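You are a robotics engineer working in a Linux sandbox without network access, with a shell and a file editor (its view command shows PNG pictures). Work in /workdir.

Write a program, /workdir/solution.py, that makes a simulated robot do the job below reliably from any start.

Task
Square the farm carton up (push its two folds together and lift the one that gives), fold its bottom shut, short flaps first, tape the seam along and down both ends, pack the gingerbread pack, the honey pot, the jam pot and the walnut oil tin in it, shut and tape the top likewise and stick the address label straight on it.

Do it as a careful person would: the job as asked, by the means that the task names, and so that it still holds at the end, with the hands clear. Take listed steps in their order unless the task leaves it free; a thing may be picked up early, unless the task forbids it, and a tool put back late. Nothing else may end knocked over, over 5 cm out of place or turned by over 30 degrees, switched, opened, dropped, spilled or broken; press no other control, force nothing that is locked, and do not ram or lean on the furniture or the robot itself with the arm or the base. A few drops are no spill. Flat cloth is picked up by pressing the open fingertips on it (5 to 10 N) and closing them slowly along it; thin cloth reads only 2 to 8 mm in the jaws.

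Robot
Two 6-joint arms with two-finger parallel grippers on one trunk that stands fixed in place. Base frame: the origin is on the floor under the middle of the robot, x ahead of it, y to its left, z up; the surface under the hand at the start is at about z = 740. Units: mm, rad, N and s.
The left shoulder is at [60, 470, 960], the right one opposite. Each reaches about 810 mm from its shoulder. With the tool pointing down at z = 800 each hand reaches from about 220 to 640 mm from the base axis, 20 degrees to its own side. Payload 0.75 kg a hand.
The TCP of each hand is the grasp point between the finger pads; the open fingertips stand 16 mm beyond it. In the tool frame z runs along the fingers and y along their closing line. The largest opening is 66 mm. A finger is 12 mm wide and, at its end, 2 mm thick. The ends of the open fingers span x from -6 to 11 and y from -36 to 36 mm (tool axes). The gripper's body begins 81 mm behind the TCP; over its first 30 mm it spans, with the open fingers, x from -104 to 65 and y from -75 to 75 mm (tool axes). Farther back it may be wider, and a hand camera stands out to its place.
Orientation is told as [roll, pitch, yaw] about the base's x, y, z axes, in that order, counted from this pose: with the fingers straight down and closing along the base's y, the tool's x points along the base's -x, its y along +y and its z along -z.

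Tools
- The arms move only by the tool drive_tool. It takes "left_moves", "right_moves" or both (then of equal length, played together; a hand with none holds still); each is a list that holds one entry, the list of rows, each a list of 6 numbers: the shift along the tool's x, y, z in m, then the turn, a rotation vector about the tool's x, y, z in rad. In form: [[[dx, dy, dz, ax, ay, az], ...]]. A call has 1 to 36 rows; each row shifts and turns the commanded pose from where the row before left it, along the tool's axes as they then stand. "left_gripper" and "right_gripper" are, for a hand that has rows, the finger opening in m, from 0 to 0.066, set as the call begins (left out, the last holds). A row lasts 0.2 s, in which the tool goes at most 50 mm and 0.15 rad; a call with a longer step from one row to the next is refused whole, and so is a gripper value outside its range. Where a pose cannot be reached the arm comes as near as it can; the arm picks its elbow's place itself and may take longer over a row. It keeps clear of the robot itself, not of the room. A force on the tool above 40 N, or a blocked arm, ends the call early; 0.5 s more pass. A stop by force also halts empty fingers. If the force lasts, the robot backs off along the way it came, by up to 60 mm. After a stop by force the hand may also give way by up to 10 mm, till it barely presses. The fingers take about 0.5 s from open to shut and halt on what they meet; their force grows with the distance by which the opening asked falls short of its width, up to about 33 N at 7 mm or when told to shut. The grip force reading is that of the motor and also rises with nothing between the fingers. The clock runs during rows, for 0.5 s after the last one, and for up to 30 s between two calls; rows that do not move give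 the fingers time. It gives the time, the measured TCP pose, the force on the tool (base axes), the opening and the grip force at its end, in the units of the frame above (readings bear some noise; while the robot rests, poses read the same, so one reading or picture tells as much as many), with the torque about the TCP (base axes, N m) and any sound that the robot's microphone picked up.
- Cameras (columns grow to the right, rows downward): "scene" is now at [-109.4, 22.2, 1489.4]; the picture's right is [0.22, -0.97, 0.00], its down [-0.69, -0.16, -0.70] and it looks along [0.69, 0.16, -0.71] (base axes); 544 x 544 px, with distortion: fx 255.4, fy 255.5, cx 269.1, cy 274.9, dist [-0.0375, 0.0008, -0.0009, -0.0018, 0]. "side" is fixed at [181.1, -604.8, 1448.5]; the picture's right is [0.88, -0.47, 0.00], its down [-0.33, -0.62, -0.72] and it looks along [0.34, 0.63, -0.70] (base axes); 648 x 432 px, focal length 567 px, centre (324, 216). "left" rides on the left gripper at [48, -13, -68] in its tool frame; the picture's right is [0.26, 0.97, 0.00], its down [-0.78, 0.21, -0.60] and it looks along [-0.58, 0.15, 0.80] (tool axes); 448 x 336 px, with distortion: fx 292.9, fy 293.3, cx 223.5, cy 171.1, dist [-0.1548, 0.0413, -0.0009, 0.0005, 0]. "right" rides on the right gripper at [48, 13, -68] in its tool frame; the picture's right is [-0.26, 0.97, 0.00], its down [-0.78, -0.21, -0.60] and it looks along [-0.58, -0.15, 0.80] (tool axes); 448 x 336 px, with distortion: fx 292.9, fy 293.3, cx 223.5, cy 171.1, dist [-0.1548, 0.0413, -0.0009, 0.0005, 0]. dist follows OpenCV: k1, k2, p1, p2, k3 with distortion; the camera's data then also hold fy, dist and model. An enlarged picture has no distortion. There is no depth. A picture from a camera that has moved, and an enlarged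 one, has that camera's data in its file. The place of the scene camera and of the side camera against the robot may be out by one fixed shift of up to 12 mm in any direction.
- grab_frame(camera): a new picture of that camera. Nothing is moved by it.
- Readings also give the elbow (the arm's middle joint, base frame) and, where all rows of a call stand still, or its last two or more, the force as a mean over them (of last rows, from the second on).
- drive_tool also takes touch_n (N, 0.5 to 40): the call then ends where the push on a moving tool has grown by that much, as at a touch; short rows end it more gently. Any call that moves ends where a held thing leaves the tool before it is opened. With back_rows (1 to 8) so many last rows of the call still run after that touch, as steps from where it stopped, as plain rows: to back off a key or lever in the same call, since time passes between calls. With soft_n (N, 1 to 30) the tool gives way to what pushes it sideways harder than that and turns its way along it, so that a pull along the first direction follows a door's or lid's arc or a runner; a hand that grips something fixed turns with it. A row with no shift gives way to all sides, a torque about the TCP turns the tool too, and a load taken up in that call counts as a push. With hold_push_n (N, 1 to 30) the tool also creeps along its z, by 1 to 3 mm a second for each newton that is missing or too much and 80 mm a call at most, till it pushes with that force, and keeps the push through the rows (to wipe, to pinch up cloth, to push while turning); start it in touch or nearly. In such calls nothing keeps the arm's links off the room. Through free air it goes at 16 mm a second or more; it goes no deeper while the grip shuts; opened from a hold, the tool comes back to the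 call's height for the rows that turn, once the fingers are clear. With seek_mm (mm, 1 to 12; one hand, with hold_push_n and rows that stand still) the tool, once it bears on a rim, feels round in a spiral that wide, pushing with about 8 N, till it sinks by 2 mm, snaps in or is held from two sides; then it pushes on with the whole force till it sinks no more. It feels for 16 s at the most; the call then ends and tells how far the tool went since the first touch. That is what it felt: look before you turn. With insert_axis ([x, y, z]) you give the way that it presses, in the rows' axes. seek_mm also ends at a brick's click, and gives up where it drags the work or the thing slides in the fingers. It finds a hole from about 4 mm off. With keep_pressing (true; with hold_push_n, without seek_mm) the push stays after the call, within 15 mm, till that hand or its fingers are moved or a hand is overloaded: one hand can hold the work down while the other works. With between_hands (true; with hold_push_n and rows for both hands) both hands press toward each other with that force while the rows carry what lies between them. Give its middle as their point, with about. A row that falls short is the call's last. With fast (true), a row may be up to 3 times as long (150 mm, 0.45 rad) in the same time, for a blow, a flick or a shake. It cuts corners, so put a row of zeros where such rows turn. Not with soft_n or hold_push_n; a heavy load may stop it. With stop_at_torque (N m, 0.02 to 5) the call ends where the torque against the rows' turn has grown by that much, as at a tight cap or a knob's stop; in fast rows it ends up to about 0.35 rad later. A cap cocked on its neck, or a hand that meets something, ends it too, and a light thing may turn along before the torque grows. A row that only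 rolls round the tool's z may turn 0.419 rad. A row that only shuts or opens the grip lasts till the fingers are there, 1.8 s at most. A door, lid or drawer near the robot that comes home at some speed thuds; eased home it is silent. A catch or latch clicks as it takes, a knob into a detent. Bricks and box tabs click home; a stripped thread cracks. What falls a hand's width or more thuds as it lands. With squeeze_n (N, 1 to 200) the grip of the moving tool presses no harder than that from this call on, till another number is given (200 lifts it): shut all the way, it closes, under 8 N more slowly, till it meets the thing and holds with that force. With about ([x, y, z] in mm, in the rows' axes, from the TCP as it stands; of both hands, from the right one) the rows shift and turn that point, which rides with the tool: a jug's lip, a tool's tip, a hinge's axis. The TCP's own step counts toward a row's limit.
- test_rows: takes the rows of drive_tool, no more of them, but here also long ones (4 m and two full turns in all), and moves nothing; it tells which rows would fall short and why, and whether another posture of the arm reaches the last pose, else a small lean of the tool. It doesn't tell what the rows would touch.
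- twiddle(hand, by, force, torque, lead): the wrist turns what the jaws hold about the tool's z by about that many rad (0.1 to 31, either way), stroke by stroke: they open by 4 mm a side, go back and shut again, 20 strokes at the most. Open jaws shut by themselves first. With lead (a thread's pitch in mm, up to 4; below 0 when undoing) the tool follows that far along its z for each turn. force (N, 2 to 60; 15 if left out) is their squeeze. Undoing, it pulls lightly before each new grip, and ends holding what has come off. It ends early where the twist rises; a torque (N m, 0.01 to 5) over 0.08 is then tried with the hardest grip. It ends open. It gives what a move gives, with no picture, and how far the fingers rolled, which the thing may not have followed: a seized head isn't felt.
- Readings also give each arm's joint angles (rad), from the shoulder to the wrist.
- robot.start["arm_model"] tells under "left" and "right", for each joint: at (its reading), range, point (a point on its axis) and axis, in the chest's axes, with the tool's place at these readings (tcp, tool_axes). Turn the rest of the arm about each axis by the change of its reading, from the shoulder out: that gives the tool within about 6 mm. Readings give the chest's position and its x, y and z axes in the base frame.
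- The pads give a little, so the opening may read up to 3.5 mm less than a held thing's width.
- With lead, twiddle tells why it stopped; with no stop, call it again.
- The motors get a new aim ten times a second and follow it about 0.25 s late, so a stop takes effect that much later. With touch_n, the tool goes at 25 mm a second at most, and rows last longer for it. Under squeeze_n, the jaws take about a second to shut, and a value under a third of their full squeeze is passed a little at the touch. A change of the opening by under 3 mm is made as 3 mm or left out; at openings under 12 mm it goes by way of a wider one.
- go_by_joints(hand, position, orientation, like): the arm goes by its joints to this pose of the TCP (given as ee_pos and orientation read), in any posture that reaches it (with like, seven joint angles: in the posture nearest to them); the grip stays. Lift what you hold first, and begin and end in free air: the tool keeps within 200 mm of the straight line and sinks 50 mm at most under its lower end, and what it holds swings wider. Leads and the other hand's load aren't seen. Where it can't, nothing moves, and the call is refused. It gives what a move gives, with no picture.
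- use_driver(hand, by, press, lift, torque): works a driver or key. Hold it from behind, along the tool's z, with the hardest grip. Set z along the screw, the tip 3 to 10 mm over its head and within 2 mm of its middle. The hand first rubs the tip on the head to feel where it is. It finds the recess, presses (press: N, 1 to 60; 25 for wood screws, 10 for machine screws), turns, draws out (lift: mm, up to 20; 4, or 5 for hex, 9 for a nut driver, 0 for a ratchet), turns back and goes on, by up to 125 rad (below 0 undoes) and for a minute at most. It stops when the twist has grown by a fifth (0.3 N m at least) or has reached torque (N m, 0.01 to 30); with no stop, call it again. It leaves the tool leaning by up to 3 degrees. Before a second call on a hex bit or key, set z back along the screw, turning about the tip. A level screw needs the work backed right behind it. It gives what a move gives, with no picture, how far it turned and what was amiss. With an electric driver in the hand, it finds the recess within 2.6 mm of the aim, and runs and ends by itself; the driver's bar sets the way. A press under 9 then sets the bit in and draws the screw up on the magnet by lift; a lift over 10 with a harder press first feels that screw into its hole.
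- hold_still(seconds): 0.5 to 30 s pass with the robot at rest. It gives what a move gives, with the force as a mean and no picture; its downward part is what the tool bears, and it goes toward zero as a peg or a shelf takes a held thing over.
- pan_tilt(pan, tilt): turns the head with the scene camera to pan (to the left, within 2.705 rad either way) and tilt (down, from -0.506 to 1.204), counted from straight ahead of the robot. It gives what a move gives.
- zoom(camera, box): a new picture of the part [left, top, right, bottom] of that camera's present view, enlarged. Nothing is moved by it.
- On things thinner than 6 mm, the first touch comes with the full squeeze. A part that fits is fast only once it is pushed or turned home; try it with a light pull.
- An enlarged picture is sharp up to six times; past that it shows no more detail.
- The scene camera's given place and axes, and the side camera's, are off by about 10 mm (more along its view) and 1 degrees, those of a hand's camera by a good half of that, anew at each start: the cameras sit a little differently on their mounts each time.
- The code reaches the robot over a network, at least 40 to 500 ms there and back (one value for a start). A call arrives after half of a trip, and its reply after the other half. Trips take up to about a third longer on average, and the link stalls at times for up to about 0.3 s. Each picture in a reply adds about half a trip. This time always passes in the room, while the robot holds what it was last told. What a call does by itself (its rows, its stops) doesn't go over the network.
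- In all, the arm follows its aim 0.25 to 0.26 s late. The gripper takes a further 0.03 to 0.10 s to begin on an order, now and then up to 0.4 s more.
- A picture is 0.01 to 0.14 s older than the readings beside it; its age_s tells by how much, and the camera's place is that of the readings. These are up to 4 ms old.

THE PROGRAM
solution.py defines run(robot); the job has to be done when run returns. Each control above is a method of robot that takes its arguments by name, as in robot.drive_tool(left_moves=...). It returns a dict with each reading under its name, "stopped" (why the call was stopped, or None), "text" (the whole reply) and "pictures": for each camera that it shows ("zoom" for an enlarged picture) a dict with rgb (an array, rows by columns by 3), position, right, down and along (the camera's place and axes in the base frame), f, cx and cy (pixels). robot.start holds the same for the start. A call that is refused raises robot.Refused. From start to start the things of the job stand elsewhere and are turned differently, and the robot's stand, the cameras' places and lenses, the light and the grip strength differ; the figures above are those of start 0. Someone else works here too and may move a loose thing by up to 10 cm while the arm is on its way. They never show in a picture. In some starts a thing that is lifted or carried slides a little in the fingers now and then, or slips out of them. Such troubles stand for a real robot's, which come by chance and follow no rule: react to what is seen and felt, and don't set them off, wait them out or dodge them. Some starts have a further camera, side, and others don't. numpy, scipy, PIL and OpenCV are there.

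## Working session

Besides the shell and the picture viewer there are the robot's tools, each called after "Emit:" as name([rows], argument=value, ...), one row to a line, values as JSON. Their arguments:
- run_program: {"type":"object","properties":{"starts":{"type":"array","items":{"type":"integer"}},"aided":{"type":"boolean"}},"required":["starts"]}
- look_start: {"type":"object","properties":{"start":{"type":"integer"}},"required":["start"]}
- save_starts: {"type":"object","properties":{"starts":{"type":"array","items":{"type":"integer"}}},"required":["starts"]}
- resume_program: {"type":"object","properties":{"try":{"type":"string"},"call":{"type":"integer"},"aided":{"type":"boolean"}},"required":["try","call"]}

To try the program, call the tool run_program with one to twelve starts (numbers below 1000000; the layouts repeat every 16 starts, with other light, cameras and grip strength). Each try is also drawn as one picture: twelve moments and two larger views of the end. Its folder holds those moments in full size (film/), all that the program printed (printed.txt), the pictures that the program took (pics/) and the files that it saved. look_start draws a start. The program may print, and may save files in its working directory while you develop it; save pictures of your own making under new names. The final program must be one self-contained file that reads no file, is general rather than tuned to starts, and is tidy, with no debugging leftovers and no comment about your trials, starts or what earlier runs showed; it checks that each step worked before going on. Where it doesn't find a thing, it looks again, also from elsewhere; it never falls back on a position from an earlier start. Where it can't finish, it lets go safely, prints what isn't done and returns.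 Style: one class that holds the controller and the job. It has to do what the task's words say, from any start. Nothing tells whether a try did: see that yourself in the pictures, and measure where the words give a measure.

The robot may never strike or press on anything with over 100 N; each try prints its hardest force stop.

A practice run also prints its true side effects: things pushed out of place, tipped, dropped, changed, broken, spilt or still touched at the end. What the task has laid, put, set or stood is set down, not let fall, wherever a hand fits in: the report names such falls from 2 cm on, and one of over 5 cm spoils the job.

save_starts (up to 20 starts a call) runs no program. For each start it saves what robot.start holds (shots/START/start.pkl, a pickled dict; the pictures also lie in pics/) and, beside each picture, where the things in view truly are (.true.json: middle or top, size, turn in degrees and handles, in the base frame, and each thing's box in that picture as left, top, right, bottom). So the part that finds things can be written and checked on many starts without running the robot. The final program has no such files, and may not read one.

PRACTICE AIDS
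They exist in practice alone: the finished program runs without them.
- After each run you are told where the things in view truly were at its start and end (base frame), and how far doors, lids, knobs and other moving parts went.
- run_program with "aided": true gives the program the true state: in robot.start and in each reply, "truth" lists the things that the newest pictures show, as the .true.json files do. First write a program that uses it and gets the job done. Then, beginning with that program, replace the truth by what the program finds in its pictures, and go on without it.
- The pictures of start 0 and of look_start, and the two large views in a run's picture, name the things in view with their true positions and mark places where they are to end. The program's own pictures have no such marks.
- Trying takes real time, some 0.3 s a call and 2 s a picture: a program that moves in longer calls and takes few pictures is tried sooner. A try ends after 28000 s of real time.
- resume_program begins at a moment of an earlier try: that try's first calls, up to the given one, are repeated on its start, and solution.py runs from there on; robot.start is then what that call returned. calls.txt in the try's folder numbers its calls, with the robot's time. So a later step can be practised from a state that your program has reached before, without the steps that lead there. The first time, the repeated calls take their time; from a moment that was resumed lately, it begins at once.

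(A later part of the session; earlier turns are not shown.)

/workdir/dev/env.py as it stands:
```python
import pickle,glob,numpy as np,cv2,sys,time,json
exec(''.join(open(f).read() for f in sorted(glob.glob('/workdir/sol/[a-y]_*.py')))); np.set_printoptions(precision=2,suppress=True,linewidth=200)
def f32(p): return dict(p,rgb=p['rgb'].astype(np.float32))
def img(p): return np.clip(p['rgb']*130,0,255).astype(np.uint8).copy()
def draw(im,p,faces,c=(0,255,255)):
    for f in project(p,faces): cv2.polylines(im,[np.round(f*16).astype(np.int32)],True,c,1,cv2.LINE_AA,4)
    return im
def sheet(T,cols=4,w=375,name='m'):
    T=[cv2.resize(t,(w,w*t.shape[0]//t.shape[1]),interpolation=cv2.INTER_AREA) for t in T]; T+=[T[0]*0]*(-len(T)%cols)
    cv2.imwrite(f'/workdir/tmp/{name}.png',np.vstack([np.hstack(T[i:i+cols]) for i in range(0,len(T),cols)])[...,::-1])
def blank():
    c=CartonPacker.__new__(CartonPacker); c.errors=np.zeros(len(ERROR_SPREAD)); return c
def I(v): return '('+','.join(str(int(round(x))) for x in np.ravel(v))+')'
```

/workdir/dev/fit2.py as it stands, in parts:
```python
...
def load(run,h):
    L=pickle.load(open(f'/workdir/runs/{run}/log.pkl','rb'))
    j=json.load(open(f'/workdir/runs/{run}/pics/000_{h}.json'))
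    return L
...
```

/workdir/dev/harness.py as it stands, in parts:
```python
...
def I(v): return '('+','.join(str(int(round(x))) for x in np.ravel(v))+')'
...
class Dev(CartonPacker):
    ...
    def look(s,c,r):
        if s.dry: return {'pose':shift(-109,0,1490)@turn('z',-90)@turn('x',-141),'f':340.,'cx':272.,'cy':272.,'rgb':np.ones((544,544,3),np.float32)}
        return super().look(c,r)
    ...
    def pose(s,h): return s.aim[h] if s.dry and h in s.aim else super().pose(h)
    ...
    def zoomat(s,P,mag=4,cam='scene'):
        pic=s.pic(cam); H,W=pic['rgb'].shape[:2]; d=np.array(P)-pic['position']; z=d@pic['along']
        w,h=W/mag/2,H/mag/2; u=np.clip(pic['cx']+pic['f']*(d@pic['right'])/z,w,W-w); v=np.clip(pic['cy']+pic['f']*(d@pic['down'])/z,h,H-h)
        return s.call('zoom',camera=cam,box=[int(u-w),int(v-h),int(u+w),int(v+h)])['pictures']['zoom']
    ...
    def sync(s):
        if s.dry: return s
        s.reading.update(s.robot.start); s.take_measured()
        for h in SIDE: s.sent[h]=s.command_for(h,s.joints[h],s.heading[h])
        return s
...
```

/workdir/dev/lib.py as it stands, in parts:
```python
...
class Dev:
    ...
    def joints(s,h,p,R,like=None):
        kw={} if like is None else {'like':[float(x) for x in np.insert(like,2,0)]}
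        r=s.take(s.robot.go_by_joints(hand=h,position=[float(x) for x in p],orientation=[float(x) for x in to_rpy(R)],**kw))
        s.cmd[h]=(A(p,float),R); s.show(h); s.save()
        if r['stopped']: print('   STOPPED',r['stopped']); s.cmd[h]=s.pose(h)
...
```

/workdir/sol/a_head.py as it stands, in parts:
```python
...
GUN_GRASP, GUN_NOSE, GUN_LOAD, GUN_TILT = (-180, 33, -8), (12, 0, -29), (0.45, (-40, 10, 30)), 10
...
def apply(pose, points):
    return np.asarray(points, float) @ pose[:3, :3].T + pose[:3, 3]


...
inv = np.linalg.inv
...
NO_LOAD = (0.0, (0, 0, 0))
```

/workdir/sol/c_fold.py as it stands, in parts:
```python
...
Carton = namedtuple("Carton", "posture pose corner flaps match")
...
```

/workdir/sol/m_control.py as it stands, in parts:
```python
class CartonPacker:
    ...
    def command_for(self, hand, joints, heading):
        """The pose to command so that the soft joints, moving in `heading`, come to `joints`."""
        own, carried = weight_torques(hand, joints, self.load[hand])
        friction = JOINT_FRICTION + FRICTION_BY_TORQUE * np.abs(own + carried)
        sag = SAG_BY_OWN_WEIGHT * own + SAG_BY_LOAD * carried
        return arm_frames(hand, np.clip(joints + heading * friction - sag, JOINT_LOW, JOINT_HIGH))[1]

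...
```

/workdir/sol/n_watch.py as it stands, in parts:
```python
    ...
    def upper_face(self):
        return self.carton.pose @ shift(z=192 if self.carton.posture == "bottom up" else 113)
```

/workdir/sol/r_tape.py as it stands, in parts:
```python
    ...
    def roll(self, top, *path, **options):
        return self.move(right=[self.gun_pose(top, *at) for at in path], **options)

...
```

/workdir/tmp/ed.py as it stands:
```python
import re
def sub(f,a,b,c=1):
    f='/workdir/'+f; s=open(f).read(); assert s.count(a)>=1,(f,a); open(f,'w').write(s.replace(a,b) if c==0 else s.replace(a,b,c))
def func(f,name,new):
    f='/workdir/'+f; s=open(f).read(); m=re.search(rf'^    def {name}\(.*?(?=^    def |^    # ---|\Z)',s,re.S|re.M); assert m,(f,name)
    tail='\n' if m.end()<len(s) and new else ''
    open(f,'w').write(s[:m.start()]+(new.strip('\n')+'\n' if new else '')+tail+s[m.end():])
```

Emit:
run_program(starts=[22,26,30,20], aided=true)

```text
start 22: the program ran to its end; ended at 966 s after 467 calls; force stops 0; side effects: none; picture: runs/115_start22/film.png
truly, at the start (base frame, mm): farm carton middle [339.0, 80.0, 742.0], turned -99.0 degrees; gingerbread pack middle [251.0, 327.0, 761.0], turned -13.0 degrees; farm carton inside top [290.0, 88.0, 823.0], turned -99.0 degrees; honey pot middle [218.0, -236.0, 769.0], turned 55.0 degrees; jam pot middle [384.0, -225.0, 769.0], turned -70.0 degrees; walnut oil tin middle [313.0, 449.0, 774.0], turned -149.0 degrees; address label middle [383.0, 306.0, 815.0], turned -75.0 degrees; label feeder middle [415.0, 315.0, 777.0], turned -75.0 degrees; farm carton back wall middle [314.0, -78.0, 751.0], turned to 178.0 degrees (shut 90.0, open 0.0); farm carton back bottom flap middle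 [219.0, -62.0, 751.0], turned to 0.0 degrees (shut 90.0, open 0.0); farm carton left wall middle [344.0, 110.0, 748.0], turned to 2.0 degrees (shut 90.0, open 0.0); farm carton left bottom flap middle [252.0, 125.0, 748.0], turned to 0.0 degrees (shut 90.0, open 0.0); farm carton back top flap middle [409.0, -93.0, 751.0], turned to 0.0 degrees (shut 90.0, open 0.0); farm carton left top flap middle [435.0, 95.0, 748.0], turned to 0.0 degrees (shut 90.0, open 0.0); farm carton front bottom flap middle [244.0, 95.0, 742.0], turned to 0.0 degrees (shut 90.0, open 0.0); farm carton front top flap middle [434.0, 65.0, 742.0], turned to 0.0 degrees (shut 90.0, open 0.0)
truly, at the end (base frame, mm): farm carton middle [325.0, -143.0, 876.0], turned -12.0 degrees; gingerbread pack middle [251.0, 327.0, 761.0], turned -13.0 degrees; farm carton inside top [343.0, -63.0, 926.0], turned -12.0 degrees; honey pot middle [291.0, -507.0, 769.0], turned 55.0 degrees; jam pot middle [543.0, -281.0, 769.0], turned -70.0 degrees; walnut oil tin middle [313.0, 449.0, 774.0], turned -149.0 degrees; address label middle [383.0, 306.0, 815.0], turned -75.0 degrees; red tape gun middle [405.0, -384.0, 769.0], turned 6.0 degrees; label feeder middle [415.0, 315.0, 777.0], turned -75.0 degrees; farm carton front bottom flap middle [334.0, -103.0, 932.0], turned to 89.8 degrees (shut 90.0, open 0.0)
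truly, parts that move: farm carton back wall turns from 90 (shut) to 0 (open) degrees: 178 at the start, 49.3 to 178 on the way, 92.4 at the end; farm carton back bottom flap turns from 90 (shut) to 0 (open) degrees: 0 at the start, -11.4 to 90.3 on the way, 90.3 at the end; farm carton left wall turns from 90 (shut) to 0 (open) degrees: 2 at the start, 2 to 130.7 on the way, 87.6 at the end; farm carton left bottom flap turns from 90 (shut) to 0 (open) degrees: 0 at the start, -0.1 to 116.7 on the way, 90 at the end; farm carton back top flap turns from 90 (shut) to 0 (open) degrees: 0 at the start, -3.2 to 2.6 on the way, 0.7 at the end; farm carton left top flap turns from 90 (shut) to 0 (open) degrees: 0 at the start, 0 to 0 on the way, -0 at the end; farm carton front bottom flap turns from 90 (shut) to 0 (open) degrees: 0 at the start, -9 to 90.3 on the way, 89.8 at the end; farm carton front top flap turns from 90 (shut) to 0 (open) degrees: 0 at the start, -2.6 to 4.6 on the way, 3 at the end
== cal 60   pry 114 141 (320,22,-4) 7.8 False (6)
  pry 161 184 (320,20,-4) 8.6 True (17)
== squared 193 == folded 257  gun (-171,33,-13) (0,4,-3)  gun (-186,33,-10) (0,4,-1)     tape NOT all there 311
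 gun (-170,33,-14) (0,4,-3)  gun (-187,33,-10) (0,4,-1)     tape NOT all there 362
 gun (-179,33,-13) (0,3,1)  gun (-188,33,-10) (0,4,-1)     tape NOT all there 413
 gun (-177,33,-14) (0,2,1)  gun (-186,33,-10) (0,4,-1)     tape NOT all there 464
FAILED Failed taped 288:r 289:rr 290:rr 295:r 296:rr 297:r 299:snap 339:r 340:rr 341:rr 346:r 347:rr 348:rsnapr 349:snap 390:r 391:rr 392:rr 397:r 398:rr 399:snapr 400:snap 441:r 442:rrr 443:rr 448:r 449:rr 450:snap the tape doesn't hold ['<lambda>', 'seal']
#464 l p(329,470,1130) e(-1,0,0) r(0,0,0) F(0,-1,-6) w0.0
#464 r p(329,-471,1133) e(-1,-1,3) r(0,0,0) F(1,-1,-4) w49.7
     fb=90 ('(325,-143,876)', -12.0, 90)

start 26: the program ran to its end; ended at 922 s after 470 calls; force stops 0; side effects: none; picture: runs/115_start26/film.png
truly, at the start (base frame, mm): farm carton middle [274.0, -55.0, 742.0], turned -68.0 degrees; gingerbread pack middle [279.0, 168.0, 761.0], turned 160.0 degrees; farm carton inside top [228.0, -74.0, 823.0], turned -68.0 degrees; honey pot middle [214.0, -417.0, 769.0], turned 2.0 degrees; jam pot middle [308.0, -415.0, 769.0], turned -97.0 degrees; walnut oil tin middle [340.0, 261.0, 774.0], turned 65.0 degrees; address label middle [539.0, 67.0, 815.0], turned -81.0 degrees; farm carton left top flap middle [348.0, 8.0, 748.0], turned to 0.0 degrees (shut 90.0, open 0.0); farm carton back wall middle [334.0, -203.0, 751.0], turned to 178.0 degrees (shut 90.0, open 0.0); farm carton left wall middle [262.0, -27.0, 748.0], turned to 2.0 degrees (shut 90.0, open 0.0); farm carton front top flap middle [363.0, -18.0, 742.0], turned to 0.0 degrees (shut 90.0, open 0.0); farm carton back top flap middle [424.0, -166.0, 751.0], turned to 0.0 degrees (shut 90.0, open 0.0); farm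 carton back bottom flap middle [245.0, -239.0, 751.0], turned to 0.0 degrees (shut 90.0, open 0.0); farm carton left bottom flap middle [177.0, -62.0, 748.0], turned to 0.0 degrees (shut 90.0, open 0.0); farm carton front bottom flap middle [185.0, -91.0, 742.0], turned to 0.0 degrees (shut 90.0, open 0.0); label feeder middle [572.0, 72.0, 777.0], turned -81.0 degrees
truly, at the end (base frame, mm): farm carton middle [439.0, 117.0, 889.0], turned -173.0 degrees; gingerbread pack middle [307.0, 352.0, 761.0], turned -180.0 degrees; farm carton inside top [435.0, 146.0, 799.0], turned -173.0 degrees; honey pot middle [214.0, -417.0, 769.0], turned 2.0 degrees; jam pot middle [436.0, -432.0, 769.0], turned -98.0 degrees; walnut oil tin middle [340.0, 283.0, 774.0], turned 71.0 degrees; address label middle [539.0, 67.0, 815.0], turned -81.0 degrees; red tape gun middle [437.0, -590.0, 769.0], turned -11.0 degrees
truly, parts that move: farm carton left top flap turns from 90 (shut) to 0 (open) degrees: 0 at the start, 0 to 0.1 on the way, 0.1 at the end; farm carton back wall turns from 90 (shut) to 0 (open) degrees: 178 at the start, 48.9 to 178 on the way, 92.4 at the end; farm carton left wall turns from 90 (shut) to 0 (open) degrees: 2 at the start, 2 to 131.1 on the way, 87.6 at the end; farm carton front top flap turns from 90 (shut) to 0 (open) degrees: 0 at the start, -14.3 to 6.1 on the way, -14.3 at the end; farm carton back top flap turns from 90 (shut) to 0 (open) degrees: 0 at the start, -15 to 1.4 on the way, -15 at the end; farm carton back bottom flap turns from 90 (shut) to 0 (open) degrees: 0 at the start, -10.7 to 90.3 on the way, 90.2 at the end; farm carton left bottom flap turns from 90 (shut) to 0 (open) degrees: 0 at the start, -1 to 115.5 on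 the way, 89.9 at the end; farm carton front bottom flap turns from 90 (shut) to 0 (open) degrees: 0 at the start, -9.6 to 90.3 on the way, 89.7 at the end
== cal 60   pry 116 144 (353,-98,0) 7.8 True (11)
== squared 153 == folded 217  gun (-181,33,-11) (0,3,1)  gun (-192,33,-10) (0,4,-1)     tape NOT all there 271
 gun (-184,33,-11) (0,4,1)  gun (-191,33,-11) (0,5,-1)     tape NOT all there 321
 gun (-184,33,-11) (0,3,2)  gun (-191,33,-10) (0,4,-1)     tape NOT all there 371
 gun (-180,33,-16) (0,24,1)  gun (-185,33,-6) (0,0,2)  gun (-193,33,-6) (0,1,-1) == taped 440 248:r 249:rr 250:rr 255:r 256:rr 257:r 259:snap 298:r 299:rr 300:rrr 305:r 306:rr 307:rsnapr 308:snap 348:r 349:rr 350:rr 355:r 356:rr 357:r 359:snap 417:r 418:rrr 419:rr 424:r 425:rr 426:rr 427:snap
   466 pright (-226,146,61) 89 (0,0,0,0) 1.000 (-586,-12) 
== over 466 FAILED Failed packed the right hand can't reach a pose ['pack_all', 'change_carton', 'splay_long_flaps', 'swing']
#467 l p(-315,193,995) e(-1,-1,0) r(0,0,0) F(10,7,-3) w50.5
#467 r p(329,-471,1129) e(-1,-1,-1) r(0,0,0) F(5,1,1) w49.8
      ('(439,117,889)', -173.0, 130)

start 30: the program ran to its end; ended at 1105 s after 556 calls; force stops 0; side effects: none; picture: runs/115_start30/film.png
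truly, at the start (base frame, mm): farm carton middle [473.0, -89.0, 742.0], turned -88.0 degrees; gingerbread pack middle [352.0, 246.0, 761.0], turned -10.0 degrees; farm carton inside top [424.0, -91.0, 823.0], turned -88.0 degrees; honey pot middle [360.0, -451.0, 769.0], turned -60.0 degrees; jam pot middle [452.0, -417.0, 769.0], turned -36.0 degrees; walnut oil tin middle [383.0, 86.0, 774.0], turned -2.0 degrees; address label middle [634.0, 120.0, 815.0], turned -64.0 degrees; farm carton back bottom flap middle [384.0, -253.0, 751.0], turned to 0.0 degrees (shut 90.0, open 0.0); farm carton back wall middle [480.0, -249.0, 751.0], turned to 178.0 degrees (shut 90.0, open 0.0); farm carton back top flap middle [576.0, -245.0, 751.0], turned to 0.0 degrees (shut 90.0, open 0.0); farm carton front bottom flap middle [377.0, -93.0, 742.0], turned to 0.0 degrees (shut 90.0, open 0.0); farm carton left bottom flap middle [380.0, -63.0, 748.0], turned to 0.0 degrees (shut 90.0, open 0.0); farm carton left wall middle [472.0, -59.0, 748.0], turned to 2.0 degrees (shut 90.0, open 0.0); farm carton front top flap middle [570.0, -85.0, 742.0], turned to 0.0 degrees (shut 90.0, open 0.0); farm carton left top flap middle [565.0, -55.0, 748.0], turned to 0.0 degrees (shut 90.0, open 0.0); leaflet middle [753.0, -245.0, 873.0], turned -79.0 degrees
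truly, at the end (base frame, mm): farm carton middle [356.0, -112.0, 797.0], turned 171.0 degrees; gingerbread pack middle [431.0, -42.0, 768.0], turned 80.0 degrees; farm carton inside top [369.0, -32.0, 748.0], turned 171.0 degrees; honey pot middle [372.0, -1.0, 772.0], turned -54.0 degrees; jam pot middle [364.0, -63.0, 772.0], turned -25.0 degrees; walnut oil tin middle [305.0, -19.0, 782.0], turned -9.0 degrees; address label middle [373.0, 9.0, 855.0], turned -96.0 degrees; red tape gun middle [534.0, -604.0, 769.0], turned -5.0 degrees
truly, parts that move: farm carton back bottom flap turns from 90 (shut) to 0 (open) degrees: 0 at the start, -11.4 to 90.3 on the way, 90 at the end; farm carton back wall turns from 90 (shut) to 0 (open) degrees: 178 at the start, 49.8 to 178 on the way, 91.7 at the end; farm carton back top flap turns from 90 (shut) to 0 (open) degrees: 0 at the start, -101.6 to 90.3 on the way, 90.3 at the end; farm carton front bottom flap turns from 90 (shut) to 0 (open) degrees: 0 at the start, -9.4 to 90.3 on the way, 90 at the end; farm carton left bottom flap turns from 90 (shut) to 0 (open) degrees: 0 at the start, 0 to 116.8 on the way, 89.7 at the end; farm carton left wall turns from 90 (shut) to 0 (open) degrees: 2 at the start, 2 to 130.2 on the way, 88.3 at the end; farm carton front top flap turns from 90 (shut) to 0 (open) degrees: 0 at the start, -100.4 to 90.3 on the way, 90.1 at the end; farm carton left top flap turns from 90 (shut) to 0 (open) degrees: 0 at the start, 0 to 115 on the way, 90 at the end
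== cal 60   pry 119 144 (399,-2,-1) 7.8 True (14)
== squared 153 == folded 217   #240 eps/seal/tape/take_gun/take_gun/lift_gun STOPPED in row 10 (right hand): the held thing left the tool; the commanded pose is now th
 gun (-181,33,-5) (0,2,1)  gun (-184,33,-6) (0,2,-1)    283 tom up (298,37,-6) 89 (51,43,85,85) 0.998 (0,0) 
 gun (-180,33,-8) (0,2,2)  gun (-186,33,-6) (0,2,0) == taped 343 261:r 262:r 265:snap 320:r 321:rrr 322:rr 327:r 328:rr 329:rr 330:snap
== over 368 == packed 444  gun (-179,33,-8) (0,2,2)  gun (-185,33,-6) (0,2,-1) == taped2 506 483:r 484:rrr 485:rr 487:r 490:r 491:rrr 492:r 493:snap == label 554
      ('(356,-112,797)', 171.0, 90)

start 20: the program ran to its end; ended at 1120 s after 604 calls; force stops 0; side effects: none; picture: runs/115_start20/film.png
truly, at the start (base frame, mm): gingerbread pack middle [310.0, 414.0, 761.0], turned 126.0 degrees; farm carton inside top [306.0, 114.0, 823.0], turned -107.0 degrees; honey pot middle [361.0, -263.0, 769.0], turned 77.0 degrees; jam pot middle [252.0, -281.0, 769.0], turned -79.0 degrees; walnut oil tin middle [342.0, 295.0, 774.0], turned 13.0 degrees; address label middle [538.0, 185.0, 815.0], turned -72.0 degrees; farm carton back wall middle [305.0, -53.0, 751.0], turned to 178.0 degrees (shut 90.0, open 0.0); farm carton back top flap middle [397.0, -82.0, 751.0], turned to 0.0 degrees (shut 90.0, open 0.0); farm carton back bottom flap middle [213.0, -24.0, 751.0], turned to 0.0 degrees (shut 90.0, open 0.0); farm carton front top flap middle [445.0, 71.0, 742.0], turned to 0.0 degrees (shut 90.0, open 0.0); farm carton left wall middle [362.0, 128.0, 748.0], turned to 2.0 degrees (shut 90.0, open 0.0); farm carton left top flap middle [450.0, 100.0, 748.0], turned to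 0.0 degrees (shut 90.0, open 0.0); farm carton front bottom flap middle [261.0, 128.0, 742.0], turned to 0.0 degrees (shut 90.0, open 0.0); farm carton left bottom flap middle [274.0, 156.0, 748.0], turned to 0.0 degrees (shut 90.0, open 0.0); label feeder middle [570.0, 195.0, 777.0], turned -72.0 degrees; leaflet middle [712.0, -124.0, 873.0], turned -97.0 degrees
truly, at the end (base frame, mm): farm carton middle [342.0, -92.0, 797.0], turned 170.0 degrees; gingerbread pack middle [415.0, -21.0, 768.0], turned 78.0 degrees; honey pot middle [359.0, 15.0, 772.0], turned 63.0 degrees; jam pot middle [350.0, -40.0, 772.0], turned -70.0 degrees; walnut oil tin middle [295.0, -1.0, 782.0], turned -9.0 degrees; address label middle [365.0, 23.0, 855.0], turned -101.0 degrees; red tape gun middle [413.0, -441.0, 769.0], turned 4.0 degrees
truly, parts that move: farm carton back wall turns from 90 (shut) to 0 (open) degrees: 178 at the start, 49.1 to 178 on the way, 91.9 at the end; farm carton back top flap turns from 90 (shut) to 0 (open) degrees: 0 at the start, -98.6 to 90.3 on the way, 90.3 at the end; farm carton back bottom flap turns from 90 (shut) to 0 (open) degrees: 0 at the start, -10.7 to 90.3 on the way, 90 at the end; farm carton front top flap turns from 90 (shut) to 0 (open) degrees: 0 at the start, -99.7 to 90.3 on the way, 89.9 at the end; farm carton left wall turns from 90 (shut) to 0 (open) degrees: 2 at the start, 2 to 130.9 on the way, 88.1 at the end; farm carton left top flap turns from 90 (shut) to 0 (open) degrees: 0 at the start, 0 to 112.7 on the way, 90 at the end; farm carton front bottom flap turns from 90 (shut) to 0 (open) degrees: 0 at the start, -9.5 to 90.3 on the way, 90 at the end; farm carton left bottom flap turns from 90 (shut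) to 0 (open) degrees: 0 at the start, 0 to 115.2 on the way, 89.7 at the end
== cal 60   pry 116 146 (353,-13,-1) 7.8 False (5)
  pry 169 194 (355,-15,0) 8.6 True (9)
== squared 203 == folded 267  gun (-176,33,-14) (0,4,-1)  gun (-191,33,-10) (0,4,1) == taped 321 298:r 299:snapr 300:rr 303:r 305:r 306:rr 307:rr 308:snap
== over 346   #379 run/run/steps/pack_all/pack/pick/pick STOPPED in row 5 (right hand): the held thing left the tool; the commanded pose is now the
== packed 433  gun (-180,33,-15) (0,4,0)  gun (-190,33,-11) (0,5,-1)     tape NOT all there 495
 gun (-181,33,-17) (1,27,2)  gun (-181,33,-9) (0,0,1)  gun (-193,33,-6) (0,1,-1) == taped2 564 472:r 473:rr 474:rr 479:r 480:rrr 482:snap 541:r 542:rrr 543:rr 545:r 548:r 549:rr 550:rsnapr 551:snap == label 602
      ('(342,-92,797)', 170.0, 90)
```

```bash
cd /workdir; cat tmp/g.py; cat tmp/s.py; ls runs/115_start22/pics | wc -l; sed -n 285,312p runs/115_start22/calls.txt | cut -c1-160; ls runs/115_start22/snap* | tail -22
```

```text
# g.py RUN func.. : per call, roller in the frame of the top face (nominal gun grip), with force, moment
exec(open('/workdir/dev/env.py').read())
r=sys.argv[1]; snaps=sorted(glob.glob(f'/workdir/runs/{r}/snap_*.pkl')); lo,hi=int(sys.argv[2]),int(sys.argv[3])
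for f in snaps:
    n=int(f.split('snap_')[1][:3]); tag,p,seen,off,extra,*_=pickle.load(open(f,'rb'))
    if tag=='carton' and n<lo: c=Carton(*extra[1]); top=c.pose@shift(z=192 if c.posture=='bottom up' else 113)
    if tag=='gun' and n<=lo: g=extra[1]
    if tag=='carton' and n>hi: d=inv(c.pose)@Carton(*extra[1]).pose; print('box moved',I([*d[:2,3],yaw_of(d)])); break
f=open(f'/workdir/runs/{r}/forces.pkl','rb')
while True:
    try: n,who,h,qm,q,hd,load,F,M,p,a=pickle.load(f)
    except EOFError: break
    if lo<=n<=hi and h=='left': print(n,'left',I(apply(inv(top)@p,(0,0,16))),I(F))
    if lo<=n<=hi and h=='right': print(n,I((inv(top)@a@inv(g))[:3,3]),I((inv(top)@p@inv(g))[:3,3]),'F',I(F),'M',M)
import sys,glob,cv2,numpy as np
# contact sheet: s.py RUN n n n ... (call numbers or negative indices)
fs=sorted(glob.glob(f'/workdir/runs/{sys.argv[1]}*/pics/*.png')); T=[]
for a in sys.argv[2:]:
    f=fs[int(a)] if a.startswith('-') else [x for x in fs if a in x.split('/')[-1]][0]
    im=cv2.imread(f); im=cv2.resize(im,(400*im.shape[1]//im.shape[0],400),interpolation=cv2.INTER_AREA); cv2.putText(im,f.split('/')[-1][:-4],(5,20),0,0.6,(0,255,255),2); T.append(im)
cv2.imwrite('/workdir/tmp/m.png',np.hstack(T))
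214
285 525.1 s zoom
286 527.2 s drive_tool
287 529.3 s drive_tool
288 531.2 s drive_tool
289 537.8 s drive_tool
290 541.2 s drive_tool
291 542.8 s drive_tool
292 546.6 s drive_tool
293 548.9 s drive_tool
294 553.7 s drive_tool
295 556.8 s drive_tool
296 560.6 s drive_tool
297 565.8 s drive_tool
298 570.6 s drive_tool
299 578.2 s drive_tool
300 579.8 s drive_tool
301 582.1 s drive_tool
302 583.7 s drive_tool
303 587.9 s drive_tool
304 589.5 s drive_tool
305 592.7 s drive_tool
306 594.6 s go_by_joints
307 594.9 s zoom
308 597.9 s drive_tool
309 599.6 s go_by_joints
310 599.9 s zoom
311 600.8 s zoom
312 602.8 s go_by_joints
runs/115_start22/snap_193_carton.pkl
runs/115_start22/snap_208_carton.pkl
runs/115_start22/snap_220_carton.pkl
runs/115_start22/snap_232_carton.pkl
runs/115_start22/snap_252_carton.pkl
runs/115_start22/snap_257_carton.pkl
runs/115_start22/snap_272_carton.pkl
runs/115_start22/snap_283_gun.pkl
runs/115_start22/snap_285_gun.pkl
runs/115_start22/snap_310_carton.pkl
runs/115_start22/snap_322_carton.pkl
runs/115_start22/snap_333_gun.pkl
runs/115_start22/snap_335_gun.pkl
runs/115_start22/snap_361_carton.pkl
runs/115_start22/snap_373_carton.pkl
runs/115_start22/snap_384_gun.pkl
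runs/115_start22/snap_386_gun.pkl
runs/115_start22/snap_412_carton.pkl
runs/115_start22/snap_424_carton.pkl
runs/115_start22/snap_435_gun.pkl
runs/115_start22/snap_437_gun.pkl
runs/115_start22/snap_463_carton.pkl
```

```bash
cd /workdir; python3 tmp/g.py 115_start22 286 301; echo; python3 tmp/g.py 115_start26 415 428; ls runs/115_start22/pics | sed -n 128,146p | tr '\n' ' '; cat sol/c_fold.py | sed -n 45,72p
```

```text
box moved (2,-1,0)
286 (135,0,20) (134,-1,19) F (-10,-6,-8) M [0.0, 0.35, 0.24]
287 (135,0,-36) (136,2,-34) F (0,1,-1) M [0.0, -0.06, -0.11]
288 (98,0,-31) (112,-4,-32) F (-8,-7,-8) M [-0.05, -0.93, -0.21]
289 (88,0,1) (83,7,17) F (-9,-3,1) M [0.18, 0.18, -0.22]
290 (-15,0,1) (-12,4,16) F (8,6,6) M [-0.1, 0.16, 0.16]
291 left (-84,0,31) (-2,6,-8)
292 left (-39,49,5) (-1,0,16)
293 (-5,0,42) (-7,0,41) F (6,9,0) M [-0.2, 0.34, 0.07]
294 (0,0,42) (-3,0,39) F (0,-8,-7) M [0.2, 0.28, 0.28]
295 (10,0,-12) (19,4,7) F (-2,1,6) M [-0.09, -0.93, -0.19]
296 (-105,0,-12) (-99,2,0) F (3,-8,-1) M [-0.12, -0.37, 0.25]
297 (-95,0,-41) (-105,4,-43) F (-7,11,-6) M [0.35, 0.47, -0.28]
298 (-100,0,110) (-100,1,111) F (-1,2,-8) M [-0.03, 0.15, -0.29]
299 (155,-135,120) (154,-136,117) F (-6,-3,-11) M [-0.08, 0.01, -0.05]
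300 (155,-135,120) (153,-136,116) F (-5,-3,-10) M [-0.08, -0.01, -0.01]
301 (299,-282,-53) (299,-285,-55) F (1,2,0) M [-0.11, 0.58, -0.05]

box moved (4,-1,0)
415 (135,0,20) (132,-1,18) F (-13,-8,-12) M [0.24, -0.06, -0.17]
416 (135,0,-36) (133,-2,-38) F (-16,-6,-9) M [0.02, -0.14, -0.23]
417 (97,0,-31) (117,-6,-32) F (-10,-7,-9) M [-0.23, -1.17, -0.26]
418 (88,0,1) (83,7,14) F (-11,-6,-1) M [0.01, 0.24, -0.22]
419 (-15,0,1) (-10,4,14) F (9,7,7) M [-0.21, 0.2, 0.19]
420 left (-83,-1,30) (0,0,-5)
421 left (-39,49,0) (0,0,14)
422 (-5,0,42) (-6,2,42) F (7,9,2) M [-0.16, 0.38, 0.06]
423 (0,0,42) (0,-2,39) F (0,-10,-8) M [0.19, 0.28, 0.26]
424 (10,0,-12) (22,6,11) F (-1,2,9) M [-0.19, -0.8, 0.06]
425 (-105,0,-12) (-94,4,6) F (4,-9,0) M [-0.11, -0.77, 0.26]
426 (-95,0,-41) (-107,4,-44) F (-9,12,-5) M [0.23, 0.87, -0.25]
427 (-100,0,110) (-98,0,110) F (-2,1,-10) M [-0.08, 0.2, -0.26]
428 (149,-133,106) (147,-134,104) F (-7,-5,-13) M [-0.09, -0.01, -0.01]
244_zoom.png 258_zoom.json 258_zoom.png 271_zoom.json 271_zoom.png 293_zoom.json 293_zoom.png 299_zoom.json 299_zoom.png 315_zoom.json 315_zoom.png 316_zoom.json 316_zoom.png 319_zoom.json 319_zoom.png 320_zoom.json 320_zoom.png 326_zoom.json 326_zoom.png         for i in np.flatnonzero(np.less(expected.flaps, 80)):
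            angles = expected.flaps[i] + np.arange(-16, 17)
            carton = carton._replace(flaps=max(((*carton.flaps[:i], angle, *carton.flaps[i + 1:])
                                                for angle in angles), key=worth))
    mask = paint(picture, carton_parts(carton)) > 0
    patches = cv2.connectedComponents(np.uint8(evidence > 0.5))[1]
    joined = (patches > 0) & np.isin(patches, patches[mask])
    wrong = (joined & ~mask).sum() + (mask & (evidence < -0.8)).sum()
    return carton._replace(match=1 - wrong / max(1, joined.sum()))


# The red and the orange parts of the tape gun, from its roller: the handle, the roll, and the tape round the roller.
GUN_PARTS = shape(block(-292, -160, 24, 46, -17, 17), drum(-106, 61, 56, -24, 24),
                  np.concatenate([drum(0, 0, 12.5, -24, 24), block(-70, -68, 80, 82, -24, 24)]))


def fit_gun(picture, evidence, tool, grip):
    """The tool's pose in the frame of the gun that it holds: the gun may have turned and slid from `grip`."""
    def moved(numbers):
        pivot, twist, along, across = numbers
        handle = shift(*grip[:3, 3])
        return handle @ shift(along, 0, across) @ turn("y", pivot) @ turn("z", twist) @ inv(handle) @ grip

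    def parts_of(numbers):
        return apply(tool @ inv(moved(numbers)), GUN_PARTS)

    numbers, covered = fit_shape(picture, evidence, parts_of, np.zeros(4), np.array([4, 4, 8, 6]), (1, 0.5, 0.15))
    return moved(numbers), covered / max(1, paint(picture, parts_of(numbers)).sum())
```

```bash
cd /workdir; python3 - <<'E'
import glob,cv2,numpy as np,pickle
T=[]
for f in ['115_start22/snap_310_carton.pkl','115_start22/snap_463_carton.pkl','115_start26/snap_270_carton.pkl']:
    f=glob.glob('runs/'+f)
    if not f: continue
    tag,p,*_=pickle.load(open(f[0],'rb')); im=np.clip(p['rgb'].astype(np.float32),0,None)
    im=(im/im.max()*255).astype(np.uint8)[...,::-1]; T.append(cv2.resize(im,(500,500)))
cv2.imwrite('tmp/m.png',np.hstack(T)); print(len(T))
E
ls runs/115_start26/snap*carton* | tr '\n' ' '; cat runs/115_start22/pics/315_zoom.json | head -c 600
```

```text
3
runs/115_start26/snap_153_carton.pkl runs/115_start26/snap_168_carton.pkl runs/115_start26/snap_180_carton.pkl runs/115_start26/snap_192_carton.pkl runs/115_start26/snap_212_carton.pkl runs/115_start26/snap_217_carton.pkl runs/115_start26/snap_232_carton.pkl runs/115_start26/snap_270_carton.pkl runs/115_start26/snap_282_carton.pkl runs/115_start26/snap_320_carton.pkl runs/115_start26/snap_332_carton.pkl runs/115_start26/snap_370_carton.pkl runs/115_start26/snap_382_carton.pkl runs/115_start26/snap_439_carton.pkl runs/115_start26/snap_450_carton.pkl runs/115_start26/snap_466_carton.pkl {"position": [-115.1, -4.5, 1478.6], "right": [-0.0494, -0.9988, 0.0], "down": [-0.7836, 0.0387, -0.6201], "along": [0.6193, -0.0307, -0.7845], "f": 754.7, "cx": 236.8, "cy": 281.9, "age_s": 0.093}
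```

View /workdir/tmp/m.png

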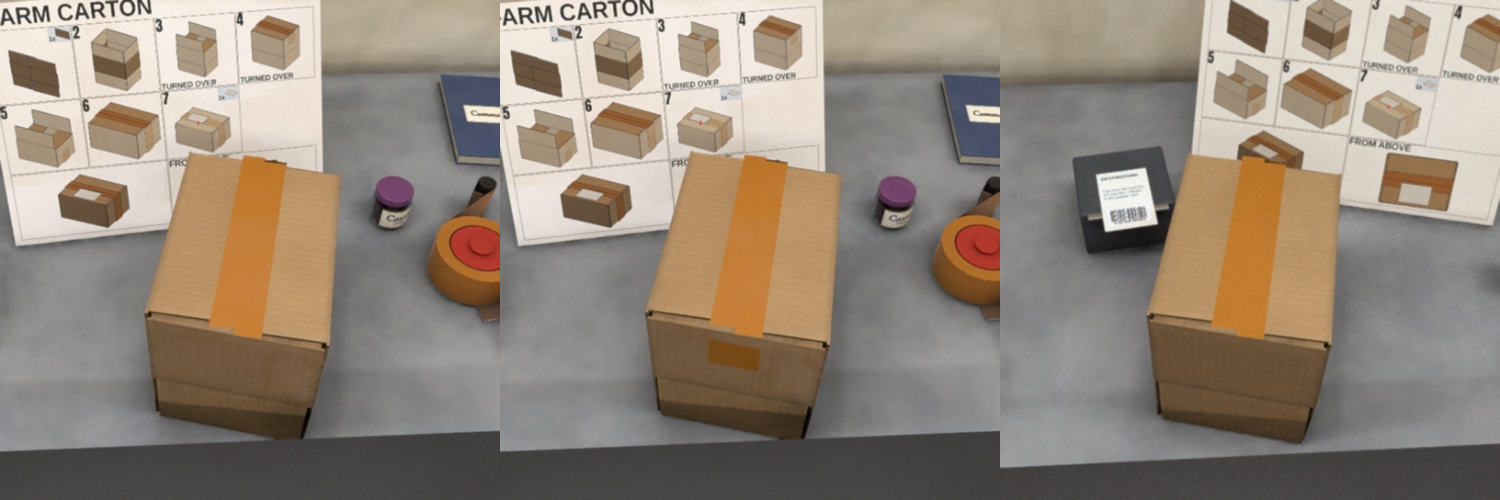

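```bash
cd /workdir; cat >> dev/harness.py <<'E'
def at_snap(robot,run,mark,n):
    import glob
    d=Dev(robot,run,mark); d.verbose=0; d.n=n
    for f in sorted(glob.glob(f'/workdir/runs/{run}/snap_*.pkl')):
        if int(f.split('snap_')[1][:3])>n: break
        tag,p,seen,off,extra,hands,things,e=pickle.load(open(f,'rb')); d.things=things
        if tag=='carton': d.carton=Carton(*extra[1]); d.load['right']=NO_LOAD
        if tag=='gun': d.gun_grip=extra[1]; d.load['right']=GUN_LOAD
    if d.dry:
        f=open(f'/workdir/runs/{run}/forces.pkl','rb')
        while True:
            try: k,who,h,qm,q,hd,load,F,M,p,a=pickle.load(f)
            except EOFError: break
            if k<=n: d.joints[h]=q; d.aim[h]=a; d.sent[h]=d.command_for(h,q,hd)
    return d.sync()
E
dev/b 6 <<'E'
@safely
def run(robot):
    d=at_snap(robot,'115_start22','folded',296); top=d.upper_face()
    def r(*p,**k):
        d.heard.clear(); d.roll(top,*p,**k); print(p[-1],I((inv(top)@d.pose('right')@inv(d.gun_grip))[:3,3]),I(d.reading['right_wrist_force']),d.reading['right_moment'],d.heard); 
    r((-105,-12,38),step=6,wait=1)
    r((-122,-8,36),step=6,wait=1)
    r((-140,-8,32),(-140,-16,32),step=6,wait=1)
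    for t in (0,3,6,9,12):
        r((-112,-16,32,t),step=6,wait=1); d.zoomat(apply(top,(-110,0,0)),5,'side' if 'side' in robot.start.get('pictures',{}) else 'scene')
        if d.heard: break
    for z in (-24,-32,-40,-48): r((-110,z,32+(-16-z)/5,t),step=6,wait=1)
    r((-132,-36,38),(-150,-12,38),(-160,60,38),(-100,110,45),step=14)
    d.look(top[:3,3],170)
E
```

```text
dry ok
```

Emit:
resume_program(try="115_start22", call=296, aided=true)

```text
start 22: the program ran to its end; ended at 589 s after 24 calls; force stops 0; side effects: fp carton back bottom is still touched; fp gun is still touched; picture: runs/116_start22/film.png
truly, at the start (base frame, mm): farm carton middle [339.0, 80.0, 742.0], turned -99.0 degrees; gingerbread pack middle [251.0, 327.0, 761.0], turned -13.0 degrees; farm carton inside top [290.0, 88.0, 823.0], turned -99.0 degrees; honey pot middle [218.0, -236.0, 769.0], turned 55.0 degrees; jam pot middle [384.0, -225.0, 769.0], turned -70.0 degrees; walnut oil tin middle [313.0, 449.0, 774.0], turned -149.0 degrees; address label middle [383.0, 306.0, 815.0], turned -75.0 degrees; label feeder middle [415.0, 315.0, 777.0], turned -75.0 degrees; farm carton back wall middle [314.0, -78.0, 751.0], turned to 178.0 degrees (shut 90.0, open 0.0); farm carton back bottom flap middle [219.0, -62.0, 751.0], turned to 0.0 degrees (shut 90.0, open 0.0); farm carton left wall middle [344.0, 110.0, 748.0], turned to 2.0 degrees (shut 90.0, open 0.0); farm carton left bottom flap middle [252.0, 125.0, 748.0], turned to 0.0 degrees (shut 90.0, open 0.0); farm carton back top flap middle [409.0, -93.0, 751.0], turned to 0.0 degrees (shut 90.0, open 0.0); farm carton left top flap middle [435.0, 95.0, 748.0], turned to 0.0 degrees (shut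 90.0, open 0.0); farm carton front bottom flap middle [244.0, 95.0, 742.0], turned to 0.0 degrees (shut 90.0, open 0.0); farm carton front top flap middle [434.0, 65.0, 742.0], turned to 0.0 degrees (shut 90.0, open 0.0)
truly, at the end (base frame, mm): farm carton middle [325.0, -148.0, 876.0], turned -12.0 degrees; gingerbread pack middle [251.0, 327.0, 761.0], turned -13.0 degrees; farm carton inside top [342.0, -68.0, 926.0], turned -12.0 degrees; honey pot middle [291.0, -507.0, 769.0], turned 55.0 degrees; jam pot middle [543.0, -281.0, 769.0], turned -70.0 degrees; walnut oil tin middle [313.0, 449.0, 774.0], turned -149.0 degrees; address label middle [383.0, 306.0, 815.0], turned -75.0 degrees; farm carton back bottom flap middle [357.0, -29.0, 932.0], turned to 90.3 degrees (shut 90.0, open 0.0); red tape gun middle [180.0, -39.0, 1158.0], turned -32.0 degrees; farm carton left bottom flap middle [275.0, -56.0, 928.0], turned to 90.0 degrees (shut 90.0, open 0.0); farm carton back wall middle [365.0, 11.0, 876.0], turned to 92.4 degrees (shut 90.0, open 0.0); farm carton front bottom flap middle [334.0, -108.0, 932.0], turned to 90.2 degrees (shut 90.0, open 0.0); farm carton left wall middle [236.0, -46.0, 876.0], turned to 87.6 degrees (shut 90.0, open 0.0); farm carton back top flap middle [366.0, 12.0, 780.0], turned to -2.4 degrees (shut 90.0, open 0.0); farm carton left top flap middle [236.0, -46.0, 784.0], turned to -0.0 degrees (shut 90.0, open 0.0); farm carton front top flap middle [326.0, -146.0, 780.0], turned to 3.1 degrees (shut 90.0, open 0.0)
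truly, parts that move: farm carton back wall turns from 90 (shut) to 0 (open) degrees: 178 at the start, 49.3 to 178 on the way, 92.4 at the end; farm carton back bottom flap turns from 90 (shut) to 0 (open) degrees: 0 at the start, -11.4 to 90.3 on the way, 90.3 at the end; farm carton left wall turns from 90 (shut) to 0 (open) degrees: 2 at the start, 2 to 130.7 on the way, 87.6 at the end; farm carton left bottom flap turns from 90 (shut) to 0 (open) degrees: 0 at the start, -0.1 to 116.7 on the way, 90 at the end; farm carton back top flap turns from 90 (shut) to 0 (open) degrees: 0 at the start, -3.2 to 14.3 on the way, -2.4 at the end; farm carton left top flap turns from 90 (shut) to 0 (open) degrees: 0 at the start, 0 to 0 on the way, -0 at the end; farm carton front bottom flap turns from 90 (shut) to 0 (open) degrees: 0 at the start, -9 to 90.3 on the way, 90.2 at the end; farm carton front top flap turns from 90 (shut) to 0 (open) degrees: 0 at the start, -1.7 to 9.6 on the way, 3.1 at the end
(-105, -12, 38) (-102,4,-10) (0,2,6) [-0.25, -1.14, -0.13] []
(-122, -8, 36) (-123,4,-13) (5,-7,1) [-0.18, -0.33, 0.39] []
(-140, -16, 32) (-148,0,-32) (0,1,0) [0.08, 0.43, 0.3] []
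(-112, -16, 32, 0) (-120,-2,-33) (-4,10,-5) [0.14, 0.2, -0.29] []
(-112, -16, 32, 3) (-117,-3,-30) (2,-5,-3) [0.11, 0.77, 0.16] []
(-112, -16, 32, 6) (-113,-1,-23) (-1,-3,-2) [0.18, 0.8, 0.14] []
(-112, -16, 32, 9) (-110,-1,-17) (-1,1,-1) [0.18, 0.97, 0.14] []
(-112, -16, 32, 12) (-106,1,-8) (0,-1,-2) [0.34, 1.02, 0.23] []
(-110, -24, 33.6, 12) (-105,2,-18) (-8,10,-6) [0.26, 0.74, -0.46] []
(-110, -32, 35.2, 12) (-103,2,-23) (-8,9,-7) [0.27, 0.62, -0.25] []
(-110, -40, 36.8, 12) (-103,3,-31) (-8,8,-6) [0.38, 0.52, -0.33] []
(-110, -48, 38.4, 12) (-103,1,-41) (-8,10,-6) [0.3, 0.65, -0.45] []
(-100, 110, 45) (-103,-1,94) (-2,2,-8) [0.09, 0.14, -0.1] ['heard: snap']
```

```bash
cd /workdir; python3 - <<'E'
exec(open('tmp/ed.py').read())
s=open('dev/harness.py').read()
a=s.index("    if d.dry:\n        f=open(f'/workdir/runs/{run}/forces.pkl'"); 
s=s[:a]+'''    if not d.dry: d.reading.update(robot.start)
    f=open(f'/workdir/runs/{run}/forces.pkl','rb')
    while True:
        try: k,who,h,qm,q,hd,load,F,M,p,a=pickle.load(f)
        except EOFError: break
        if k<=n: d.joints[h]=q; d.aim[h]=a; d.heading[h]=hd; d.sent[h]=d.command_for(h,q,hd)
    return d
'''
open('dev/harness.py','w').write(s)
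E
dev/b 6 -r
```

```text
dry ok
```

Emit:
resume_program(try="115_start22", call=296, aided=true)

```text
start 22: the program ran to its end; ended at 586 s after 21 calls; force stops 0; side effects: fp carton back bottom is still touched; fp gun is still touched; picture: runs/117_start22/film.png
truly, at the start (base frame, mm): farm carton middle [339.0, 80.0, 742.0], turned -99.0 degrees; gingerbread pack middle [251.0, 327.0, 761.0], turned -13.0 degrees; farm carton inside top [290.0, 88.0, 823.0], turned -99.0 degrees; honey pot middle [218.0, -236.0, 769.0], turned 55.0 degrees; jam pot middle [384.0, -225.0, 769.0], turned -70.0 degrees; walnut oil tin middle [313.0, 449.0, 774.0], turned -149.0 degrees; address label middle [383.0, 306.0, 815.0], turned -75.0 degrees; label feeder middle [415.0, 315.0, 777.0], turned -75.0 degrees; farm carton back wall middle [314.0, -78.0, 751.0], turned to 178.0 degrees (shut 90.0, open 0.0); farm carton back bottom flap middle [219.0, -62.0, 751.0], turned to 0.0 degrees (shut 90.0, open 0.0); farm carton left wall middle [344.0, 110.0, 748.0], turned to 2.0 degrees (shut 90.0, open 0.0); farm carton left bottom flap middle [252.0, 125.0, 748.0], turned to 0.0 degrees (shut 90.0, open 0.0); farm carton back top flap middle [409.0, -93.0, 751.0], turned to 0.0 degrees (shut 90.0, open 0.0); farm carton left top flap middle [435.0, 95.0, 748.0], turned to 0.0 degrees (shut 90.0, open 0.0); farm carton front bottom flap middle [244.0, 95.0, 742.0], turned to 0.0 degrees (shut 90.0, open 0.0); farm carton front top flap middle [434.0, 65.0, 742.0], turned to 0.0 degrees (shut 90.0, open 0.0)
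truly, at the end (base frame, mm): farm carton middle [326.0, -148.0, 876.0], turned -12.0 degrees; gingerbread pack middle [251.0, 327.0, 761.0], turned -13.0 degrees; farm carton inside top [342.0, -68.0, 926.0], turned -12.0 degrees; honey pot middle [291.0, -507.0, 769.0], turned 55.0 degrees; jam pot middle [543.0, -281.0, 769.0], turned -70.0 degrees; walnut oil tin middle [313.0, 449.0, 774.0], turned -149.0 degrees; address label middle [383.0, 306.0, 815.0], turned -75.0 degrees; farm carton back bottom flap middle [357.0, -29.0, 932.0], turned to 90.3 degrees (shut 90.0, open 0.0); red tape gun middle [180.0, -35.0, 1169.0], turned -23.0 degrees; farm carton left bottom flap middle [276.0, -56.0, 928.0], turned to 90.0 degrees (shut 90.0, open 0.0); farm carton back wall middle [365.0, 11.0, 876.0], turned to 92.4 degrees (shut 90.0, open 0.0); farm carton front bottom flap middle [334.0, -108.0, 932.0], turned to 90.2 degrees (shut 90.0, open 0.0); farm carton left wall middle [236.0, -46.0, 876.0], turned to 87.6 degrees (shut 90.0, open 0.0); farm carton right bottom flap middle [416.0, -82.0, 928.0], turned to 90.0 degrees (shut 90.0, open 0.0); farm carton back top flap middle [366.0, 12.0, 780.0], turned to -2.4 degrees (shut 90.0, open 0.0); farm carton right wall middle [455.0, -92.0, 876.0], turned to 87.6 degrees (shut 90.0, open 0.0)
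truly, parts that move: farm carton back wall turns from 90 (shut) to 0 (open) degrees: 178 at the start, 92.4 to 178 on the way, 92.4 at the end; farm carton back bottom flap turns from 90 (shut) to 0 (open) degrees: 0 at the start, 0 to 90.3 on the way, 90.3 at the end; farm carton left wall turns from 90 (shut) to 0 (open) degrees: 2 at the start, 2 to 87.6 on the way, 87.6 at the end; farm carton left bottom flap turns from 90 (shut) to 0 (open) degrees: 0 at the start, 0 to 90 on the way, 90 at the end; farm carton back top flap turns from 90 (shut) to 0 (open) degrees: 0 at the start, -3.2 to 0 on the way, -2.4 at the end; farm carton left top flap turns from 90 (shut) to 0 (open) degrees: 0 at the start, 0 to 0 on the way, 0 at the end; farm carton front bottom flap turns from 90 (shut) to 0 (open) degrees: 0 at the start, 0 to 90.2 on the way, 90.2 at the end; farm carton front top flap turns from 90 (shut) to 0 (open) degrees: 0 at the start, 0 to 0 on the way, 0 at the end
(-105, -12, 38) (-100,2,0) (4,-6,-1) [-0.12, -0.37, 0.26] []
(-122, -8, 36) (-118,2,-1) (3,-8,-1) [-0.1, -0.11, 0.2] ['heard: rip']
(-140, -16, 32) (-141,0,-18) (0,1,1) [-0.01, 0.48, 0.17] []
(-112, -16, 32, 0) (-118,1,-18) (-7,10,-5) [0.2, 0.53, -0.31] []
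(-112, -16, 32, 3) (-112,-1,-14) (0,-4,-1) [0.14, 0.92, 0.18] []
(-112, -16, 32, 6) (-108,2,-6) (-2,2,0) [0.11, 1.0, 0.19] []
(-112, -16, 32, 9) (-105,3,1) (-4,2,-1) [0.18, 1.17, 0.21] ['heard: rip']
(-110, -24, 33.6, 9) (-103,4,-8) (-8,11,-7) [0.43, 0.63, -0.15] []
(-110, -32, 35.2, 9) (-103,4,-13) (-7,9,-6) [0.4, 0.68, -0.07] ['heard: rip']
(-110, -40, 36.8, 9) (-102,4,-22) (-9,11,-6) [0.34, 0.63, -0.31] []
(-110, -48, 38.4, 9) (-101,4,-31) (-9,11,-5) [0.29, 0.76, -0.36] []
(-100, 110, 45) (-101,1,109) (-2,2,-8) [-0.04, 0.13, -0.26] ['heard: snap']
```

```bash
cd /workdir; ls runs/117_start22/pics/*.png | tail -12 | tr '\n' ' '; python3 tmp/s.py 117_start22 -8 -4 -2 -1
```

```text
runs/117_start22/pics/348_scene.png runs/117_start22/pics/349_zoom.png runs/117_start22/pics/351_scene.png runs/117_start22/pics/352_zoom.png runs/117_start22/pics/354_scene.png runs/117_start22/pics/355_zoom.png runs/117_start22/pics/357_scene.png runs/117_start22/pics/358_zoom.png runs/117_start22/pics/364_zoom.png 
```

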